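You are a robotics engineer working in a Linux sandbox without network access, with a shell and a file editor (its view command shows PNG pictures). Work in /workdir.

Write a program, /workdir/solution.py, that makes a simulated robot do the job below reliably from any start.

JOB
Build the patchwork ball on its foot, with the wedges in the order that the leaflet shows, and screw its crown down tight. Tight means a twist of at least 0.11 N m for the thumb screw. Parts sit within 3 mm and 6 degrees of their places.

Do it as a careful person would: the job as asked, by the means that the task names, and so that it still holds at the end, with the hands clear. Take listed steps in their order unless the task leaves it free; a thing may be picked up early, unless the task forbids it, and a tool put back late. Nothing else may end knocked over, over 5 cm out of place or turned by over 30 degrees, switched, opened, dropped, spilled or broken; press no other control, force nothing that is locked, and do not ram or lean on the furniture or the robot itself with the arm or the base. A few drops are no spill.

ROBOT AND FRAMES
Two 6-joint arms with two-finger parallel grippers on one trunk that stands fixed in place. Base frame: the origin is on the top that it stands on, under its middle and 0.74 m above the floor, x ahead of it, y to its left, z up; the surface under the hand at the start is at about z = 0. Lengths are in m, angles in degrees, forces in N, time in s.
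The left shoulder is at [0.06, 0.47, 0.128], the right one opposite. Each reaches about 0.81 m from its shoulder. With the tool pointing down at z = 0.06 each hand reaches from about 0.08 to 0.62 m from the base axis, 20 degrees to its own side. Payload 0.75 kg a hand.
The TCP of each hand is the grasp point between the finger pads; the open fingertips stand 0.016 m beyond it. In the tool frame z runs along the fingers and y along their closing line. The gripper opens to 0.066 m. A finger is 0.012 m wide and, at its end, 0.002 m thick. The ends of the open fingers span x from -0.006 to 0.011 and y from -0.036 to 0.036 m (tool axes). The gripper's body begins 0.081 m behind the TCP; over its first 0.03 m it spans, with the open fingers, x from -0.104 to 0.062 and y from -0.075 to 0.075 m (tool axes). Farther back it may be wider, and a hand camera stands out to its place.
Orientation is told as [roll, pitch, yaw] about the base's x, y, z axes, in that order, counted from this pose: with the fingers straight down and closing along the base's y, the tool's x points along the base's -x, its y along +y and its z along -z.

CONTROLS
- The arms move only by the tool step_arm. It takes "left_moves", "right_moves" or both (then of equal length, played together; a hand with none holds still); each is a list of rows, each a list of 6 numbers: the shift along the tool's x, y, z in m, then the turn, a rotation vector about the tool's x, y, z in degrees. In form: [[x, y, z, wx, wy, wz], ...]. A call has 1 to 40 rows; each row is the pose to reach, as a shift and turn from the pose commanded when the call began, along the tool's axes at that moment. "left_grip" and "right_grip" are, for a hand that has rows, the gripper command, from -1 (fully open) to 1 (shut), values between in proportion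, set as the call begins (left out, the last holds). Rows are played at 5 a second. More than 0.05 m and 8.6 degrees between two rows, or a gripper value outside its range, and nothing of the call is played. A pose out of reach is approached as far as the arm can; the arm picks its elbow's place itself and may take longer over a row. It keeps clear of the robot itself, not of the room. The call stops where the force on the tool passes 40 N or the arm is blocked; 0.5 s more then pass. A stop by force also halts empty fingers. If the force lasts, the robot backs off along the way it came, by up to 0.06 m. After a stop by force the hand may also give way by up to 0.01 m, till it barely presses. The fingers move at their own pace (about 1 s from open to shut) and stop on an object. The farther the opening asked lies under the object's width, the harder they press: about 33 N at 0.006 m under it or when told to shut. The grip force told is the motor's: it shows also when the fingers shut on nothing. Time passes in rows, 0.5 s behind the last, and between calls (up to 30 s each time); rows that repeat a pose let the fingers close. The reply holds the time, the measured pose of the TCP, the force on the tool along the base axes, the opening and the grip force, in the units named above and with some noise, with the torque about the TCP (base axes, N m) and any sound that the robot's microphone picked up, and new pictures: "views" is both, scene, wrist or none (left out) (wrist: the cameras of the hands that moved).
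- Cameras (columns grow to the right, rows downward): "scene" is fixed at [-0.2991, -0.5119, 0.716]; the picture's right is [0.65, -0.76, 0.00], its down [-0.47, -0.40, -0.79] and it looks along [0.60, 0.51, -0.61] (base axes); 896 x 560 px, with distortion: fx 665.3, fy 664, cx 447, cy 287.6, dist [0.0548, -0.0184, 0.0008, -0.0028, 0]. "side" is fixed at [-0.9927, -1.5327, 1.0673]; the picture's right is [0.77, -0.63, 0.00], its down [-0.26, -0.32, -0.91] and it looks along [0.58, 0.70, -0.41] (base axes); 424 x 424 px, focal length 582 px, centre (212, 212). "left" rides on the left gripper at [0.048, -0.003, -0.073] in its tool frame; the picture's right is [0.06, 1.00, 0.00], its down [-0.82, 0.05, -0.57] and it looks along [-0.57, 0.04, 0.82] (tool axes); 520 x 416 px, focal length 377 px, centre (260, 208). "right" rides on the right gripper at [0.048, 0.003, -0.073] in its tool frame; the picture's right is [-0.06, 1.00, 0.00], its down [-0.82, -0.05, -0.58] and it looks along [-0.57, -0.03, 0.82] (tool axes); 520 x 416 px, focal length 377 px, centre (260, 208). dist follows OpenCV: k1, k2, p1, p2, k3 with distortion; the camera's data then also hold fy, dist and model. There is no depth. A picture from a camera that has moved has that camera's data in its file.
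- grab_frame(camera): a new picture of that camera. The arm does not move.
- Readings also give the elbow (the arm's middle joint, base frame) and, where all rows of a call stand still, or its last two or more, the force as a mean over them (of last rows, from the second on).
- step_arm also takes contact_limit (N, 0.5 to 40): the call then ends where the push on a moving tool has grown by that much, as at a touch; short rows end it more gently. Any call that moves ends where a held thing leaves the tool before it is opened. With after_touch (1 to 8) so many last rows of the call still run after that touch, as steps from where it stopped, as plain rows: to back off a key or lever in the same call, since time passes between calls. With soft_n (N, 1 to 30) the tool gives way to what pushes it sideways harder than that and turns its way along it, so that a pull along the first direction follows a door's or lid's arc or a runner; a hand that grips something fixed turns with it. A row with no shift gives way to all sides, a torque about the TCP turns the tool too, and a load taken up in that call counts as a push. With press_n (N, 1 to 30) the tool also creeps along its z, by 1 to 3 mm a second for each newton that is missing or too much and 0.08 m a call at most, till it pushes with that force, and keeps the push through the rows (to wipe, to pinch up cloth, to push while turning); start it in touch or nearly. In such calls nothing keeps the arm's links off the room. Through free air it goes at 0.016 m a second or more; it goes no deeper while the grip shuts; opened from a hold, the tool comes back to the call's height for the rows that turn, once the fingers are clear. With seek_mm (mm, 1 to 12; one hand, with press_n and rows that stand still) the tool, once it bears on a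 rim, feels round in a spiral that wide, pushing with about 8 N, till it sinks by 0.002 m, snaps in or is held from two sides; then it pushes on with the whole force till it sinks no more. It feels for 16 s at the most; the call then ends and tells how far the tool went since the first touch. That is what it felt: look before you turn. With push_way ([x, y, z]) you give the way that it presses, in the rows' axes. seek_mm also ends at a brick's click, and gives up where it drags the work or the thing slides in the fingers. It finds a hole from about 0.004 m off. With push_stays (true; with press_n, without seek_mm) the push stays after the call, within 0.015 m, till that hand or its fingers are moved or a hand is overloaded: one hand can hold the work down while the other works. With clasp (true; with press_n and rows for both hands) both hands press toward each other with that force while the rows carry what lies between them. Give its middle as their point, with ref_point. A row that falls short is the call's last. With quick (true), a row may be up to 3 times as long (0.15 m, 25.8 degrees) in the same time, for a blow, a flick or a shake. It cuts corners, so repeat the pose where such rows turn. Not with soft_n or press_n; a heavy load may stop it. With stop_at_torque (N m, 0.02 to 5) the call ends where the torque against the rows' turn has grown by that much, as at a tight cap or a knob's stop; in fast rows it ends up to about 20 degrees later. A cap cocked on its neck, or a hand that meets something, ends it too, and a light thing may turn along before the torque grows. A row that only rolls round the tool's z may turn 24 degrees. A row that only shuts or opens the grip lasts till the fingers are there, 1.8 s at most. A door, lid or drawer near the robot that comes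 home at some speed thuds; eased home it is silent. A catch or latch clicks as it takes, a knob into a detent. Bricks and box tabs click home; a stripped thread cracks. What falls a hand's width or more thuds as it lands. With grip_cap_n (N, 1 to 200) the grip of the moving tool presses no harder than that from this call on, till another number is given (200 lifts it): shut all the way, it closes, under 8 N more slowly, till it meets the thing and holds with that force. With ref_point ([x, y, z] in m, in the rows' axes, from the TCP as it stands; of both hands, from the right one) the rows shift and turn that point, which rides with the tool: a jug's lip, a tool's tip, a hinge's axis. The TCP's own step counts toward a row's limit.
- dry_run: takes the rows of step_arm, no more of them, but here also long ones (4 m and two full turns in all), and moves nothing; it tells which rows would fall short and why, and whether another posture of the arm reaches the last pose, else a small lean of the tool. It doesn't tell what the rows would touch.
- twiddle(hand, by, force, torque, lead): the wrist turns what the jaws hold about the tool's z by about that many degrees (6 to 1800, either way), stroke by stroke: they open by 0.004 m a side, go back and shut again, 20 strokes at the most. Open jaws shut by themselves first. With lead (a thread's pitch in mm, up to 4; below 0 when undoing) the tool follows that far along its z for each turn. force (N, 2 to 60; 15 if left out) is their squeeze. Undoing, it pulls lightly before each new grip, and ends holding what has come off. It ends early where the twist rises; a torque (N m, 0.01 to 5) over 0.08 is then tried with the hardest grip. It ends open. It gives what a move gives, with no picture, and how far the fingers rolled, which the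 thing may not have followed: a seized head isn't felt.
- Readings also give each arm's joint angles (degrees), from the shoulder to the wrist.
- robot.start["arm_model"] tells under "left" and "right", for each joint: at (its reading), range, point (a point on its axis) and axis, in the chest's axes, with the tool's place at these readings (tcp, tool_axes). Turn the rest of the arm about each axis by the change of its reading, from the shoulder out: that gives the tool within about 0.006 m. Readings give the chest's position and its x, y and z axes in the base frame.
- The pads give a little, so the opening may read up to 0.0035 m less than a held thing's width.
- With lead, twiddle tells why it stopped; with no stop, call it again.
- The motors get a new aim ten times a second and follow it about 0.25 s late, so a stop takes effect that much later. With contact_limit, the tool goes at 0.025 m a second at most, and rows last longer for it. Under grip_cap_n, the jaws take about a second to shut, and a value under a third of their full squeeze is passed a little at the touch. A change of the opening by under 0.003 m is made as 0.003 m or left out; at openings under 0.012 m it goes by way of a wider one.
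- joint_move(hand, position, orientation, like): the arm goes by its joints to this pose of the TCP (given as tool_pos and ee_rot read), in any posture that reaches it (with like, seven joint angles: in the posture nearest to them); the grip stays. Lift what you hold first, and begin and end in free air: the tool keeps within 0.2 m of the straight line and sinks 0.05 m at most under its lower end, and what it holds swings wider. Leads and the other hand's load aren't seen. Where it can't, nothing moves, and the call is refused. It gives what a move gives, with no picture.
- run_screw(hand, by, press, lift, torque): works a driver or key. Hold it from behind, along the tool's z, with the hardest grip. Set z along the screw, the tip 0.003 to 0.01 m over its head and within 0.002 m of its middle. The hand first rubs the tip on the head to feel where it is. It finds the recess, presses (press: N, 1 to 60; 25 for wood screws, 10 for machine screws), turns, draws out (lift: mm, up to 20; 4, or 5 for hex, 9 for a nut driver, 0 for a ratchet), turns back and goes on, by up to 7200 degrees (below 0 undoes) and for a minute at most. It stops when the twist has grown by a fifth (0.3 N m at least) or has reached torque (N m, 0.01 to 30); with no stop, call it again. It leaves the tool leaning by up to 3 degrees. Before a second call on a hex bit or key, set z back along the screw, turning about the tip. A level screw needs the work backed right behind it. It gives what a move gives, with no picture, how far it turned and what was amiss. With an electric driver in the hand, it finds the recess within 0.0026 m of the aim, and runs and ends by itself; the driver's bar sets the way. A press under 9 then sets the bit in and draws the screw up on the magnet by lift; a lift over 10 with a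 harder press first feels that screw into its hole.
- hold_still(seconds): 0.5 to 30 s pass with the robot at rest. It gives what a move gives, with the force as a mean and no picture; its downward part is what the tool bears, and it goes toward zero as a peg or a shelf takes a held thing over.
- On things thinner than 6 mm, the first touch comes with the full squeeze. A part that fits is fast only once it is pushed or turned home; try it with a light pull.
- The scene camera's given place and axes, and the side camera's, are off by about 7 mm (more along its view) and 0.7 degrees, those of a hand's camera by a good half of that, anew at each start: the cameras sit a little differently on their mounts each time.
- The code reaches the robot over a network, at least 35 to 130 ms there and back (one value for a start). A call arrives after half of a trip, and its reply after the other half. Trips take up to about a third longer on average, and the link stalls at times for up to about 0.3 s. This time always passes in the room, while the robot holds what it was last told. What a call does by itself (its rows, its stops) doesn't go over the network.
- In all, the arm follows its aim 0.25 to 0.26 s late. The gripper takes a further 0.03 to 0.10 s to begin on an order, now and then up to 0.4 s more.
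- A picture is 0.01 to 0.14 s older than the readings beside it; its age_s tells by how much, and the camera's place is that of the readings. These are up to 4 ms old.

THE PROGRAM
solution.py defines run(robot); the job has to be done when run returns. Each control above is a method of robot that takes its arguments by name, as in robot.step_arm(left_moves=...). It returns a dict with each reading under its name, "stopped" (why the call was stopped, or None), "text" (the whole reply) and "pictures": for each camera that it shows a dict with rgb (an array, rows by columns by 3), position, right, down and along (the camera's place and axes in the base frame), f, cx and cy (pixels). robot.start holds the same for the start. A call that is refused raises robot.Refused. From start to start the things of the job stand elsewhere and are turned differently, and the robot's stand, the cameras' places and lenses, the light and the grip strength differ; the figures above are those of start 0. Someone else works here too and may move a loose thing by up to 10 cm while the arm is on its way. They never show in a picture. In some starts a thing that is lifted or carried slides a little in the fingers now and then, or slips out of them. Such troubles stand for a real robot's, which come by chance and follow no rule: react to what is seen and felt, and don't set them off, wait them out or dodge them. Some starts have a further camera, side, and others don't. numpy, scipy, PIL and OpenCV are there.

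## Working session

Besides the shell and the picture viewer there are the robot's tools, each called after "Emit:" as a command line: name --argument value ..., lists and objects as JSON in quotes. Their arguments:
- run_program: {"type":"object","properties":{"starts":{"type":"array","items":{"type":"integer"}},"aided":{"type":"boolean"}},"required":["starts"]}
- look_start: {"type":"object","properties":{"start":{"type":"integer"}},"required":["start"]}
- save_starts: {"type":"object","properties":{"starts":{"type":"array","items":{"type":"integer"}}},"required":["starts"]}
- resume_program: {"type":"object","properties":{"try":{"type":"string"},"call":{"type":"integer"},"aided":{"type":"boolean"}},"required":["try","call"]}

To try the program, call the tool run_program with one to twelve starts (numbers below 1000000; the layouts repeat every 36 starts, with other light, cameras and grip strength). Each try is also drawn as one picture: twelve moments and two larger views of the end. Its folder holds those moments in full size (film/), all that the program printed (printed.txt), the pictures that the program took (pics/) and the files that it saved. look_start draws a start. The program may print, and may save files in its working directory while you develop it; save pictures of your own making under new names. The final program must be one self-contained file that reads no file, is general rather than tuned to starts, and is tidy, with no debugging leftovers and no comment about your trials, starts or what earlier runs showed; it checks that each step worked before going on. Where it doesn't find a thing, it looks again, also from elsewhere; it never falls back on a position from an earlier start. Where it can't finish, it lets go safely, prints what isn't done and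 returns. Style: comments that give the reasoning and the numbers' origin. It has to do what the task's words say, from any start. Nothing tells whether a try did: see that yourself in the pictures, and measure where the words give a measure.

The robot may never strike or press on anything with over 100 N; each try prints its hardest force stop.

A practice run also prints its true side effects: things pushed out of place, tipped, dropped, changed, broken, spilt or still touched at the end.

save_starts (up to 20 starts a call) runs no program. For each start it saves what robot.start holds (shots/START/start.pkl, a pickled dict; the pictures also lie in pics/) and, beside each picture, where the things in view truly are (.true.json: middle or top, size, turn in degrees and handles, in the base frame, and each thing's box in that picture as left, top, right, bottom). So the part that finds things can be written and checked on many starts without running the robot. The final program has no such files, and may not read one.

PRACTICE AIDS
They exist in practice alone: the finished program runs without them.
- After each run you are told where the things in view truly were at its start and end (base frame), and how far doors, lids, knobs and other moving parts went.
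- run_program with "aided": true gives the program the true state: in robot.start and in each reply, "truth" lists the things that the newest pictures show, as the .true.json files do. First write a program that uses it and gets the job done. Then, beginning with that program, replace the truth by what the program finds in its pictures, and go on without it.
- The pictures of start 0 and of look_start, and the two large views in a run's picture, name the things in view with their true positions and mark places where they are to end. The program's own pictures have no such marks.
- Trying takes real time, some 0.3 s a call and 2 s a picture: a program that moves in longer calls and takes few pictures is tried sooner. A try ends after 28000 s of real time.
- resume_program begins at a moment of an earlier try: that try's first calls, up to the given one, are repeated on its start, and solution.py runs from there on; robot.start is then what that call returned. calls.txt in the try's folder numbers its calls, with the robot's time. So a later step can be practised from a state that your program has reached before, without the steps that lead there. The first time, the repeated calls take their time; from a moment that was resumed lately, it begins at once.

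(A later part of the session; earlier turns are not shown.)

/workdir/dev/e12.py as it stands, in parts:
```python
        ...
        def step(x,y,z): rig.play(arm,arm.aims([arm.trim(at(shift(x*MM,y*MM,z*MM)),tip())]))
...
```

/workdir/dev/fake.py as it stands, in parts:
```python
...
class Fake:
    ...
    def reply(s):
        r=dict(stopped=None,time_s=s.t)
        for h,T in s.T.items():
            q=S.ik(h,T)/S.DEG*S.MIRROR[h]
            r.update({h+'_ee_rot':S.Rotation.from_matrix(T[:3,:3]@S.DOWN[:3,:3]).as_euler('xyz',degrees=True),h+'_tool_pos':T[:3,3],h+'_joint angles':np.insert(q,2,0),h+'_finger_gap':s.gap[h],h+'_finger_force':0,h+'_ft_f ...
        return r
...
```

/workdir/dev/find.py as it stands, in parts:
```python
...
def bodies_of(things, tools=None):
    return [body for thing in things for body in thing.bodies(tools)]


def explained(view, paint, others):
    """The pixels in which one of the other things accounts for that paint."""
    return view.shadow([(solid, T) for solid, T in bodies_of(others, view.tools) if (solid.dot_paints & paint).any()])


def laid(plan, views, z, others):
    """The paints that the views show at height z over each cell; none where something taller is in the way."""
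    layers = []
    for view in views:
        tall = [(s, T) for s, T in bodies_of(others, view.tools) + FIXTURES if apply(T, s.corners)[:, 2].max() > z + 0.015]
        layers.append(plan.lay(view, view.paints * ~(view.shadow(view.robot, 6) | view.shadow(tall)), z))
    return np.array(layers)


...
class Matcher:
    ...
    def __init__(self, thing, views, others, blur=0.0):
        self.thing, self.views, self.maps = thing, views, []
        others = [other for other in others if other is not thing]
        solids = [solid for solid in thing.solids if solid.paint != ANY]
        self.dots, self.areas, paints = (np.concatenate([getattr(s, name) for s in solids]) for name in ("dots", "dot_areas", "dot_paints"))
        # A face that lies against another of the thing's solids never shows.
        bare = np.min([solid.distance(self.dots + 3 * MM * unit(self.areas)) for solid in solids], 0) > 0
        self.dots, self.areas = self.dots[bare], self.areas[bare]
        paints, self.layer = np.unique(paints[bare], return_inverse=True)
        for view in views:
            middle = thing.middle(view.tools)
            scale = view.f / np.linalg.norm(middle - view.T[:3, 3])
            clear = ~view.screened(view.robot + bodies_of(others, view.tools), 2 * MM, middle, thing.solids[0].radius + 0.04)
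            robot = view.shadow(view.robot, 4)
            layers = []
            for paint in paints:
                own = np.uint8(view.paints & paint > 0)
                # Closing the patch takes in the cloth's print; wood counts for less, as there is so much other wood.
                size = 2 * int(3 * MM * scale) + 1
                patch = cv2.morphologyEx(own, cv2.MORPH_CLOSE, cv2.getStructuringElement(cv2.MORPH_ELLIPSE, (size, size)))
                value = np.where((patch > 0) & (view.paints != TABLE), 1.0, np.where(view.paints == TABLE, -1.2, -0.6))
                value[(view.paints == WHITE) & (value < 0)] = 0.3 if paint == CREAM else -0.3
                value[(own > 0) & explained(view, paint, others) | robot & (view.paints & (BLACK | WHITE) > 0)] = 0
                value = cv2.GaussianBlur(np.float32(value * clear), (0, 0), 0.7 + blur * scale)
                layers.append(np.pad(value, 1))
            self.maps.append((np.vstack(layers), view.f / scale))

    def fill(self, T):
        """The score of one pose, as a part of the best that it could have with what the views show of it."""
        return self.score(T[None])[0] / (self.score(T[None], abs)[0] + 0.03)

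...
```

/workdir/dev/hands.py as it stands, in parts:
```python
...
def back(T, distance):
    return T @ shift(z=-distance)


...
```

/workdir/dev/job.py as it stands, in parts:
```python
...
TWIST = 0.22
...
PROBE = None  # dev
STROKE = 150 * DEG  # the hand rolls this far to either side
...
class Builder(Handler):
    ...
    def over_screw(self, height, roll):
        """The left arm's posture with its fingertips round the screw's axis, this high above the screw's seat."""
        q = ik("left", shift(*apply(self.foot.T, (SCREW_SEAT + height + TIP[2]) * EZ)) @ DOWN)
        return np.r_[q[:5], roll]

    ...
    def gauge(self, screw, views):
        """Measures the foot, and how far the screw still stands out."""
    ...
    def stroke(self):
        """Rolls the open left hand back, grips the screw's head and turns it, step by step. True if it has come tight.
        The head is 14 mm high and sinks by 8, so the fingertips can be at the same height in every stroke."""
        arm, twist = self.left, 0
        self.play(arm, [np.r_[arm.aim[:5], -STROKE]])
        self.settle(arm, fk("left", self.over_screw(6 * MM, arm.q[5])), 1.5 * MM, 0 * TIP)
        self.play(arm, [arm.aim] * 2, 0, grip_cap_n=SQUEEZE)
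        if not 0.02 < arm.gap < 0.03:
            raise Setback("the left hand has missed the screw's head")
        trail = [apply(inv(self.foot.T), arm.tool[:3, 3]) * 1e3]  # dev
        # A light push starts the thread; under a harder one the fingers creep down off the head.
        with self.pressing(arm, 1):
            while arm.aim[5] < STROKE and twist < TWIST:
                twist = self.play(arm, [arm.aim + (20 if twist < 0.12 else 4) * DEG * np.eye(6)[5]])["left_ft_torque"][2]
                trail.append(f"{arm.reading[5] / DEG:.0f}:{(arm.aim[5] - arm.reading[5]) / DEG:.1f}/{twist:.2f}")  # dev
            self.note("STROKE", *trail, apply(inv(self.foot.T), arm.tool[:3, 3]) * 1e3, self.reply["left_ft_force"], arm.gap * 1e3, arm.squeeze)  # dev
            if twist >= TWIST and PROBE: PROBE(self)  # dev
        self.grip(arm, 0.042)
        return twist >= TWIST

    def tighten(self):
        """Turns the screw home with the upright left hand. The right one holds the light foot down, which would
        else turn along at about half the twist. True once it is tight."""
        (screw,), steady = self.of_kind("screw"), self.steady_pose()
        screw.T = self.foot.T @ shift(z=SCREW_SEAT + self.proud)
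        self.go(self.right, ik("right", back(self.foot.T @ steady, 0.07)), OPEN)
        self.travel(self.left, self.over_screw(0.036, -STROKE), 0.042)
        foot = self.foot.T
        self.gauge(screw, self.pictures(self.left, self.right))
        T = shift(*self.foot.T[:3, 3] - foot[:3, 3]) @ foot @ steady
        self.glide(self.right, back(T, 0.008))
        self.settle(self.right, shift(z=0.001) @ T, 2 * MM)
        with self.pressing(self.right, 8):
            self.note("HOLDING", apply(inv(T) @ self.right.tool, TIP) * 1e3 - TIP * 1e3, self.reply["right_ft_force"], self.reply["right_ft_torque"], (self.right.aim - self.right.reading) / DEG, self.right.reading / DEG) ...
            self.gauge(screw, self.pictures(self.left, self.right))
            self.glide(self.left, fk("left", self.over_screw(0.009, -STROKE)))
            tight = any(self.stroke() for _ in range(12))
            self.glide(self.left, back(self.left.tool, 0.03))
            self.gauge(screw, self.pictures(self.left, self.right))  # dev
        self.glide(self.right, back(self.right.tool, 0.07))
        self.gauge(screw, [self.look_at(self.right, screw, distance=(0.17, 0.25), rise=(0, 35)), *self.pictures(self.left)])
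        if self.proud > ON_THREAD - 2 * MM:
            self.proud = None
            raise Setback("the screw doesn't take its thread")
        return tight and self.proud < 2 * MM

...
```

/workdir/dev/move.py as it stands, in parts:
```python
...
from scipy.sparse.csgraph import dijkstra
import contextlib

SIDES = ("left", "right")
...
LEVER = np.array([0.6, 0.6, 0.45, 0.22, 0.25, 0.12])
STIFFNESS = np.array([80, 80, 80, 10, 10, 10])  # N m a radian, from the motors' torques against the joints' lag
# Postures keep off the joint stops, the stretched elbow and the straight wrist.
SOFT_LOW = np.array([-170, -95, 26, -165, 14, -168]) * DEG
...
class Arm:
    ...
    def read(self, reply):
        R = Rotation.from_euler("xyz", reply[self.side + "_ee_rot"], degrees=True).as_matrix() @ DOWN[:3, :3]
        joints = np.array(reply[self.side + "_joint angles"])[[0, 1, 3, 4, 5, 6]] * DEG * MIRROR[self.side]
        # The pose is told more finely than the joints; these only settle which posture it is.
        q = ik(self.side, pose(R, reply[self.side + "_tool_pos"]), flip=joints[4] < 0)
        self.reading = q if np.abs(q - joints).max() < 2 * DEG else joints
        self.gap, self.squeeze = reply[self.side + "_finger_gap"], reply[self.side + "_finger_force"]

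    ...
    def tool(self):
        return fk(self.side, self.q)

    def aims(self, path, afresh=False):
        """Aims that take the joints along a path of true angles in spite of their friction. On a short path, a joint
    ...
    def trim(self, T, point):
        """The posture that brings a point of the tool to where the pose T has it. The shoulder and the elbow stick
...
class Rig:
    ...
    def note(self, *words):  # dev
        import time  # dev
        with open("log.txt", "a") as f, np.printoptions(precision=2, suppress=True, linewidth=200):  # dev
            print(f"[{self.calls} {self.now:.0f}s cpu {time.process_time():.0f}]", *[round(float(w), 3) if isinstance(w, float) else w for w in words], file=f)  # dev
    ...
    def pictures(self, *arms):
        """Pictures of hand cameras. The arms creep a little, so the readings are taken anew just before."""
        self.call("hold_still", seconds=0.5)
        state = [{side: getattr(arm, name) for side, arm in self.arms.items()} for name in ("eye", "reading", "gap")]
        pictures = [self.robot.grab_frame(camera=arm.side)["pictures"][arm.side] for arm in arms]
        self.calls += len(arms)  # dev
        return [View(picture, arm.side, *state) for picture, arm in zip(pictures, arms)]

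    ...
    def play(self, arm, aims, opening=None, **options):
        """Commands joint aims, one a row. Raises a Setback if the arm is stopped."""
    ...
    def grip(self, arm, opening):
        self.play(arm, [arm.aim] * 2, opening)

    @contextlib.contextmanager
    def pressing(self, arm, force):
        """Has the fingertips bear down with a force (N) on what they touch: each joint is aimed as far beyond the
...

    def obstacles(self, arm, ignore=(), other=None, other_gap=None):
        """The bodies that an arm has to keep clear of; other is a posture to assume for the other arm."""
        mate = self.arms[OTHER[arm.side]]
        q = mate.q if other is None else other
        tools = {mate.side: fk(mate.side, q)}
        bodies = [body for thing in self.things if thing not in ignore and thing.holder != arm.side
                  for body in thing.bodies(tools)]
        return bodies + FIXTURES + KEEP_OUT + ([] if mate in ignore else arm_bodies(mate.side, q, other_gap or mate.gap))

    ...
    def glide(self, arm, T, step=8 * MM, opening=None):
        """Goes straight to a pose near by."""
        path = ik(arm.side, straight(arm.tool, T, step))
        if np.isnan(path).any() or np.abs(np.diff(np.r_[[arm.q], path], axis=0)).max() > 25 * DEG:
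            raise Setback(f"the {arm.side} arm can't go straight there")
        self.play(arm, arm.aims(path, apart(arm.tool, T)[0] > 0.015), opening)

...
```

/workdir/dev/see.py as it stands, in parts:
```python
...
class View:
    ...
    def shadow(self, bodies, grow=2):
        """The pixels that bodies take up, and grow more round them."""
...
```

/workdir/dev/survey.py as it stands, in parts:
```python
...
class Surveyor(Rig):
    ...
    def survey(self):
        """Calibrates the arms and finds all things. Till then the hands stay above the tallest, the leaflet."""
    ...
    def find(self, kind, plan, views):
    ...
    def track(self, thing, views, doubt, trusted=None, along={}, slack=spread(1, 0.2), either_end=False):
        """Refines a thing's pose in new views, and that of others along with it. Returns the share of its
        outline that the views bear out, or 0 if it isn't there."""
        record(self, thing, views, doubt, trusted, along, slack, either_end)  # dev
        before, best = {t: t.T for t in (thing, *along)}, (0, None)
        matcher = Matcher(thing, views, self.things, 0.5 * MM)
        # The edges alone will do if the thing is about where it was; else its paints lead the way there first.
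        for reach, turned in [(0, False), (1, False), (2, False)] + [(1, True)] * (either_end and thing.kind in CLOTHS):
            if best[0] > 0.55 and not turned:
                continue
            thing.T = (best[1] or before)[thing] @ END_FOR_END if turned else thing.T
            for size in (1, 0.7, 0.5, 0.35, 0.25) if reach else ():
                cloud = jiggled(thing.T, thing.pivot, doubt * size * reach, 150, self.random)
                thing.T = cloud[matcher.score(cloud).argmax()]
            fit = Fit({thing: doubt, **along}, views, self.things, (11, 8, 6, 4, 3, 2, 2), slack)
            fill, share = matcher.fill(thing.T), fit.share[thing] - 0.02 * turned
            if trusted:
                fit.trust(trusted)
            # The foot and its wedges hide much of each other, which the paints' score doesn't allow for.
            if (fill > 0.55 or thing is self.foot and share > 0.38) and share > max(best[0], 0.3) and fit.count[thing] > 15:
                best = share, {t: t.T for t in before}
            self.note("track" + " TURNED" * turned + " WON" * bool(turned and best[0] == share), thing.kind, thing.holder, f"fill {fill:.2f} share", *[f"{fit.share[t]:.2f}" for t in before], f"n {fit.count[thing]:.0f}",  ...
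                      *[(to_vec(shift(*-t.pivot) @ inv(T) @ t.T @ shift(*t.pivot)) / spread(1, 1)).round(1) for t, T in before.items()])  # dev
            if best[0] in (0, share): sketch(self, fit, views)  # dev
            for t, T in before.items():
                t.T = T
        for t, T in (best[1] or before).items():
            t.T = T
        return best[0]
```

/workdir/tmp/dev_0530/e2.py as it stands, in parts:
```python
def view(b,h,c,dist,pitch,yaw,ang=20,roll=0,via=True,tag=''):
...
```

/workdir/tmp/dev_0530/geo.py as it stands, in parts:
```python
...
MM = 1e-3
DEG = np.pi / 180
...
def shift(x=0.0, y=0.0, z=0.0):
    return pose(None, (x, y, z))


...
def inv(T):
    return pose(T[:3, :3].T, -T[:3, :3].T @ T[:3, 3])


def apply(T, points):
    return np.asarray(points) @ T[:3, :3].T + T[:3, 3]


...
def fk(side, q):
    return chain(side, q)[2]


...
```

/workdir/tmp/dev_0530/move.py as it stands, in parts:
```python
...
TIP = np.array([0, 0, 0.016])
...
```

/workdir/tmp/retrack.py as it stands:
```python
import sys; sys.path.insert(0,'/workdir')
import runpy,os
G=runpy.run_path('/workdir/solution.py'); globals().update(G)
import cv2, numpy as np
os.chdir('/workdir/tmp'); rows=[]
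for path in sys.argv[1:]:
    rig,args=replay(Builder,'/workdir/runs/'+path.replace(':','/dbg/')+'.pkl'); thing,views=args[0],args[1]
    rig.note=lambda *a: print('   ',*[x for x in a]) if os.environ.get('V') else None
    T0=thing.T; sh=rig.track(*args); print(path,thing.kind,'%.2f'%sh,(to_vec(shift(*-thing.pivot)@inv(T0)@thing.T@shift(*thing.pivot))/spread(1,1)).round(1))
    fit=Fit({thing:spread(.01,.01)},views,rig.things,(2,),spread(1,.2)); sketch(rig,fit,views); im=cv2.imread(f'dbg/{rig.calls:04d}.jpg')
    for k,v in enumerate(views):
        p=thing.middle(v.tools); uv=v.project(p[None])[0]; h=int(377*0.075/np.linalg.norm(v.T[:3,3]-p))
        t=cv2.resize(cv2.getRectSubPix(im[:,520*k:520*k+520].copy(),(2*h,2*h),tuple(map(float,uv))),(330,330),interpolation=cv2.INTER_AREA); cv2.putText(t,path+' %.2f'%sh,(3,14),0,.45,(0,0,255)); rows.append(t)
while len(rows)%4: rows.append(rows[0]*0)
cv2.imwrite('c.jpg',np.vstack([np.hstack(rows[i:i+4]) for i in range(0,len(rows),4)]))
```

View /workdir/tmp/c.jpg

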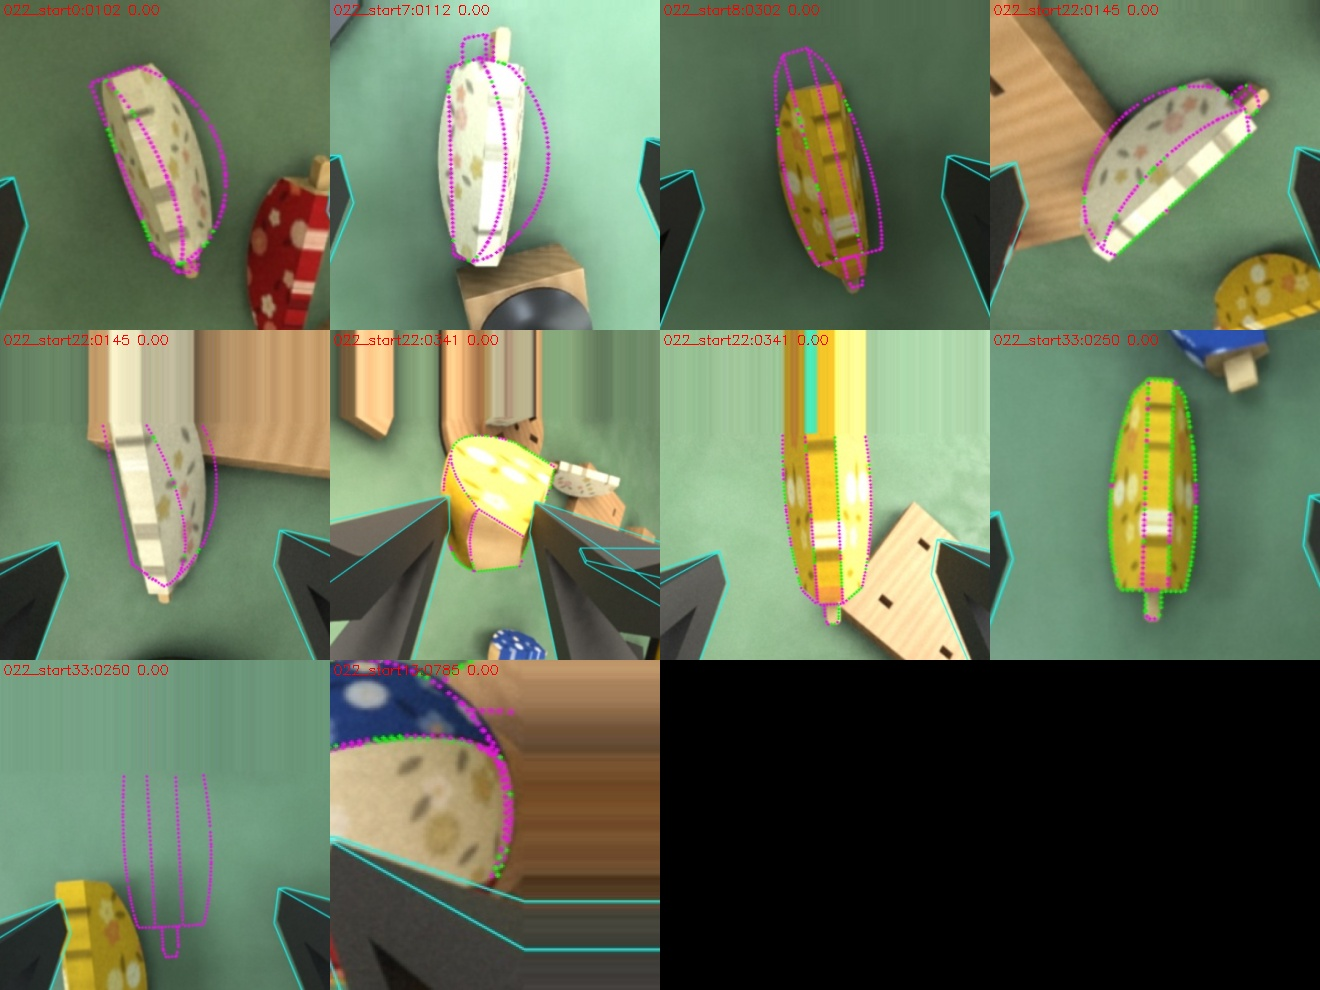

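```bash
cd /workdir && python - <<'E'
p='dev/find.py'; s=open(p).read()
a=s.index("def explained("); b=s.index("def laid(")
s=s[:a]+'''def explained(view, paint, others):
    """The pixels that show this paint, or one of these, where one of the other things accounts for it."""
    bodies = bodies_of(others, view.tools)
    return np.any([(view.paints & one > 0) & view.shadow([(solid, T) for solid, T in bodies if (solid.dot_paints & one).any()])
                   for one in 2 ** np.arange(8) if one & paint], 0)


'''+s[b:]
s=s.replace("value[(own > 0) & explained(view, paint, others) | robot","value[explained(view, paint, others) | robot")
open(p,'w').write(s)
p='dev/survey.py'; s=open(p).read()
s=s.replace('''            # The foot and its wedges hide much of each other, which the paints' score doesn't allow for.
            if (fill > 0.55 or thing is self.foot and share > 0.38) and share > max(best[0], 0.3) and fit.count[thing] > 15:
''','''            # Good edges make up for paints lost in glare. The ball's parts hide each other, which lowers its fill.
            if fill > (0.25 if share > 0.45 or thing is self.foot else 0.55) and share > max(best[0], 0.3) and fit.count[thing] > 15:
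''')
s=s.replace("            if best[0] > 0.55 and not turned:","            if best[0] > (0.4 if thing is self.foot else 0.55) and not turned:")
open(p,'w').write(s)
p='dev/move.py'; s=open(p).read()
a=s.index("    @contextlib.contextmanager\n    def pressing"); b=s.index("    def obstacles(")
s=s[:a]+'''    def bear_down(self, arm, steps):
        """Aims 2 mm lower, so many times. Once the fingertips touch, the soft joints make about 2 N of each step."""
        for _ in range(steps):
            self.play(arm, arm.aims([arm.trim(shift(z=-2 * MM) @ arm.tool, TIP)]))

'''+s[b:]
s=s.replace("STIFFNESS = np.array([80, 80, 80, 10, 10, 10])  # N m a radian, from the motors' torques against the joints' lag\n","")
s=s.replace("import contextlib\n","")
open(p,'w').write(s)
p='dev/job.py'; s=open(p).read()
a=s.index("        # A light push starts the thread"); b=s.index("        self.grip(arm, 0.042)")
s=s[:a]+'''        self.bear_down(arm, 1)  # a light push starts the thread; under a harder one the fingers creep off the head
        while arm.aim[5] < STROKE and twist < TWIST:
            twist = self.play(arm, [arm.aim + (20 if twist < 0.12 else 4) * DEG * np.eye(6)[5]])["left_ft_torque"][2]
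            trail.append(f"{arm.reading[5] / DEG:.0f}:{(arm.aim[5] - arm.reading[5]) / DEG:.1f}/{twist:.2f}")  # dev
        self.note("STROKE", *trail, apply(inv(self.foot.T), arm.tool[:3, 3]) * 1e3, self.reply["left_ft_force"], arm.gap * 1e3, arm.squeeze, self.reply["right_ft_force"])  # dev
        if twist >= TWIST and PROBE: PROBE(self)  # dev
'''+s[b:]
a=s.index("        with self.pressing(self.right, 8):"); b=s.index("        self.glide(self.right, back(self.right.tool, 0.07))")
s=s[:a]+'''        self.bear_down(self.right, 4)
        self.note("HOLDING", apply(inv(T) @ self.right.tool, TIP) * 1e3 - TIP * 1e3, self.reply["right_ft_force"], self.reply["right_ft_torque"], (self.right.aim - self.right.reading) / DEG, self.right.reading / DEG)  # dev
        self.gauge(screw, self.pictures(self.left, self.right))
        self.glide(self.left, fk("left", self.over_screw(0.009, -STROKE)))
        tight = any(self.stroke() for _ in range(12))
        self.glide(self.left, back(self.left.tool, 0.03))
        self.gauge(screw, self.pictures(self.left, self.right))  # dev
'''+s[b:]
open(p,'w').write(s)
E
sh b.sh job tools e13; export OMP_NUM_THREADS=1; python tmp/retrack.py 022_start22:0341 022_start33:0250 022_start13:0785 022_start3:0750 022_start7:0786
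```

```text
022_start22:0341 yellow 0.53 [ 0.6  0.3 -0.3 -0.4  0.5  0.2]
022_start33:0250 yellow 0.00 [-0.  0.  0.  0.  0.  0.]
022_start13:0785 foot 0.34 [-0.2  0.1 -1.  -0.1  0.1 -0.8]
022_start3:0750 screw 0.34 [-1.6 -1.  -1.7 -3.9  2.4  0. ]
022_start7:0786 screw 0.53 [ 0.8  5.2 -1.9  3.6 -2.  -0.1]
```

Emit:
resume_program --try "022_start0" --call 789

```text
start 0: the program ran to its end; ended at 1449 s after 209 calls; force stops 0; side effects: sb foot is still touched; sb screw is still touched; picture: runs/030_start0/film.png
truly, at the start (base frame, m): slotted foot middle [0.267, 0.106, 0.022], turned -92.0 degrees; red wedge middle [0.436, 0.273, 0.021], turned -120.0 degrees; cream wedge middle [0.329, -0.325, 0.021], turned 44.0 degrees; blue wedge middle [0.09, 0.225, 0.021], turned 98.0 degrees; yellow wedge middle [0.169, 0.051, 0.021], turned -167.0 degrees; red wedge middle [0.333, -0.249, 0.021], turned -159.0 degrees; cream wedge middle [0.397, 0.358, 0.021], turned -67.0 degrees; blue wedge middle [0.37, -0.03, 0.026], turned -111.0 degrees; yellow wedge middle [0.427, 0.024, 0.021], turned 175.0 degrees; ball crown middle [0.119, -0.245, 0.043], turned -110.0 degrees; thumb screw middle [0.18, -0.268, 0.07], turned -110.0 degrees; wedge rack middle [0.345, -0.119, 0.009], turned -106.0 degrees; wedge rack middle [0.267, 0.3, 0.009], turned -90.0 degrees; screw block middle [0.148, -0.256, 0.018], turned -110.0 degrees; leaflet middle [0.566, 0.322, 0.133], turned -90.0 degrees
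truly, at the end (base frame, m): slotted foot middle [0.275, 0.109, 0.026], turned -99.0 degrees; red wedge middle [0.25, 0.087, 0.083], turned -145.0 degrees; cream wedge middle [0.282, 0.14, 0.084], turned 82.0 degrees; blue wedge middle [0.257, 0.134, 0.085], turned 126.0 degrees; yellow wedge middle [0.31, 0.102, 0.082], turned -7.0 degrees; red wedge middle [0.304, 0.127, 0.083], turned 37.0 degrees; cream wedge middle [0.272, 0.074, 0.082], turned -100.0 degrees; blue wedge middle [0.297, 0.08, 0.081], turned -53.0 degrees; yellow wedge middle [0.244, 0.112, 0.084], turned 170.0 degrees; ball crown middle [0.279, 0.104, 0.138], turned -39.0 degrees; thumb screw middle [0.278, 0.106, 0.105], turned -55.0 degrees; wedge rack middle [0.345, -0.119, 0.009], turned -106.0 degrees; wedge rack middle [0.267, 0.3, 0.009], turned -90.0 degrees; screw block middle [0.146, -0.259, 0.018], turned -111.0 degrees; leaflet middle [0.566, 0.322, 0.133], turned -90.0 degrees
^^^^^^^^^^^^^^^^^^^^^^^^^^^^^^^^^^
  File "solution.py", line 2242, in persist
    raise Setback(trouble)
<run_path>.Setback: it takes too many steps
```

```bash
cd /workdir; grep -E "down|SEATED|GAUGE|STROKE|HOLD|PROBE|SETBACK|TEXT|LOST|settle" runs/030_start0/log.txt | sed 's/ cpu [0-9]*//' | cut -c1-480
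```

```text
[803 1176s] settle right [-0.5 -0.   6.6] [0.  0.6 0.4]
[810 1182s] down 0 [ -0.3   0.5 122.4] [ -0.4   0.1 119.5] [  0.6  -0.3 119. ] [ -0.4   1.2 116.6] [ -0.3  -0.9 114.6] [  1.5  -0.2 114.3] [  1.8  -0.1 112.5] [  0.3   0.  108.3]
[816 1192s] down 0 [ 1.  -1.2 17.1] [ 1.  -1.4 13.4] [-1.5  1.1 11.3] [-1.7  1.2 11. ] [0.2 0.2 8.7] [1.5 0.1 7.3]
[816 1192s] CHECKPOINT down
[821 1196s] SEATED screw [ 0.08 -0.84 -1.39  0.57  0.06 -0.2 ]
[826 1207s] GAUGE 5.464 [-0.32  0.51] foot [272.14 107.7    1.07   0.     0.13  -1.59]
[828 1211s] settle right [ 0.3 -5.7  5.7] [-0.2  0.4 -0.6]
[832 1214s] HOLDING [2.4  2.08 0.67] [-3.5, -6.9, 8.0] [-0.19, 0.25, 0.3] [-0.08  0.54 -1.08 -0.13  0.07 -0.13] [53.78 40.92 75.58 49.64 54.43 89.99]
[835 1215s] GAUGE 4.548 [-0.76  0.98] foot [271.96 107.69   1.01   0.02   0.23  -1.48]
[841 1221s] settle left [ 0.2 -2.7  2.4] [-0.3 -1.6  0.7] [ 0.   0.3 -2.4] [ 0.6  0.8 -2.2] [ 0.8  0.5 -1. ]
[858 1242s] STROKE [ -0.78  -1.13 173.61] -130:0.5/0.06 -111:0.9/0.06 -91:0.6/0.05 -70:0.4/0.02 -51:0.7/0.04 -30:0.5/0.05 -11:0.6/0.02 10:0.3/0.04 29:0.8/0.07 49:0.7/0.03 69:0.8/0.05 89:0.6/0.05 110:0.4/0.04 130:0.4/0.05 150:0.5/-0.01 [  1.13   2.24 173.46] [4.6, -7.0, -0.2] 25.1 12.8 [0.0, -2.1, 7.2]
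[861 1251s] settle left [-1.3  1.9  1.8] [-0.1  0.2  0.5]
[879 1273s] STROKE [  0.4    0.12 172.76] -130:0.4/0.05 -111:0.8/0.08 -91:0.5/0.09 -70:0.5/0.08 -50:0.1/0.06 -30:0.4/0.08 -11:0.5/0.03 9:0.6/0.03 30:0.5/0.03 49:0.5/0.04 69:0.5/0.05 90:0.4/0.00 110:0.4/0.06 130:0.3/-0.02 150:0.2/0.05 170:0.2/-0.01 [  5.3    1.08 171.1 ] [1.2, 1.6, 5.3] 25.2 12.2 [0.4, -0.4, 5.7]
[882 1282s] settle left [ 1.2 -1.7 -2.5] [ 0.7 -0.2 -1.1]
[900 1305s] STROKE [  3.06   1.8  173.3 ] -131:0.6/0.07 -110:0.5/0.05 -91:0.6/0.03 -71:0.6/0.06 -51:0.6/0.05 -31:0.6/0.04 -10:0.4/0.05 10:0.4/0.05 30:0.2/0.02 50:0.4/0.06 70:0.3/0.00 90:0.4/0.03 109:0.5/0.03 130:0.5/0.02 149:0.5/0.03 170:0.4/0.07 [  2.73   2.79 172.75] [2.5, 0.4, -1.9] 25.1 12.5 [1.2, 1.2, 7.2]
[902 1312s] settle left [-0.7  1.   0.3]
[920 1335s] STROKE [  2.22   2.87 173.65] -130:0.4/0.02 -111:0.6/0.05 -91:0.6/0.03 -71:0.7/0.03 -51:0.7/0.03 -30:0.4/0.08 -10:0.5/0.09 9:0.6/0.02 29:0.5/0.04 50:0.4/0.01 70:0.2/0.08 89:0.7/0.07 109:0.5/0.05 129:0.7/0.03 150:0.2/0.02 169:0.7/0.07 [  2.12   3.06 172.96] [2.3, 3.7, -0.3] 25.1 12.0 [-0.3, 0.6, 7.8]
[922 1342s] settle left [-1.1  0.7  0. ]
[940 1364s] STROKE [  1.83   2.45 172.86] -131:0.5/0.03 -111:0.5/0.02 -90:0.4/0.06 -71:0.7/0.07 -51:0.8/0.04 -31:0.6/0.09 -10:0.4/0.07 10:0.4/0.05 30:0.4/0.06 49:0.8/0.03 70:0.3/0.00 90:0.5/0.06 110:0.1/0.00 130:0.4/0.09 149:0.8/0.08 169:0.9/0.04 [  2.42   2.86 172.09] [5.2, -2.8, 2.3] 25.1 12.2 [-0.5, 0.5, 7.4]
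[943 1372s] settle left [-1.9  0.8 -0.7] [ 0.2  0.5 -0.6]
[960 1394s] STROKE [  2.09   0.87 172.19] -130:0.3/0.03 -110:0.4/0.06 -91:0.6/0.07 -70:0.5/0.07 -50:0.5/0.08 -31:0.7/0.08 -11:0.5/0.07 9:0.5/0.05 30:0.4/0.05 50:0.5/0.05 70:0.2/0.03 90:0.2/0.02 110:0.5/-0.01 130:0.5/-0.02 149:0.6/0.04 [  5.77   2.19 171.32] [1.4, 4.4, 1.7] 25.1 12.6 [0.7, -0.9, 7.7]
[963 1402s] settle left [ 1.8 -0.7 -1.9] [ 0.3 -0.7 -0.1]
[981 1425s] STROKE [  3.18   0.79 173.84] -131:0.6/0.07 -111:0.6/0.06 -90:0.5/0.03 -71:0.5/0.04 -50:0.3/0.07 -30:0.5/0.01 -10:0.4/0.05 10:0.4/0.01 30:0.3/0.06 50:0.2/0.04 69:0.5/0.04 90:0.4/0.05 109:0.6/0.04 130:0.4/0.04 149:0.6/0.05 169:1.0/0.15 [  3.75   1.82 173.77] [1.6, 1.9, -2.2] 25.1 12.8 [1.4, 0.1, 6.8]
[984 1433s] settle left [-0.  -0.9  1.3] [-0.3 -0.3 -0.3]
[994 1447s] TEXT step_arm stopped in row 3 (left hand): the held thing left the tool; the commanded pose is now the measured one
[996 1448s] SETBACK the left arm was stopped: stopped in row 3 (left hand): the held thing left the tool; the commanded pose is now the measured one
```

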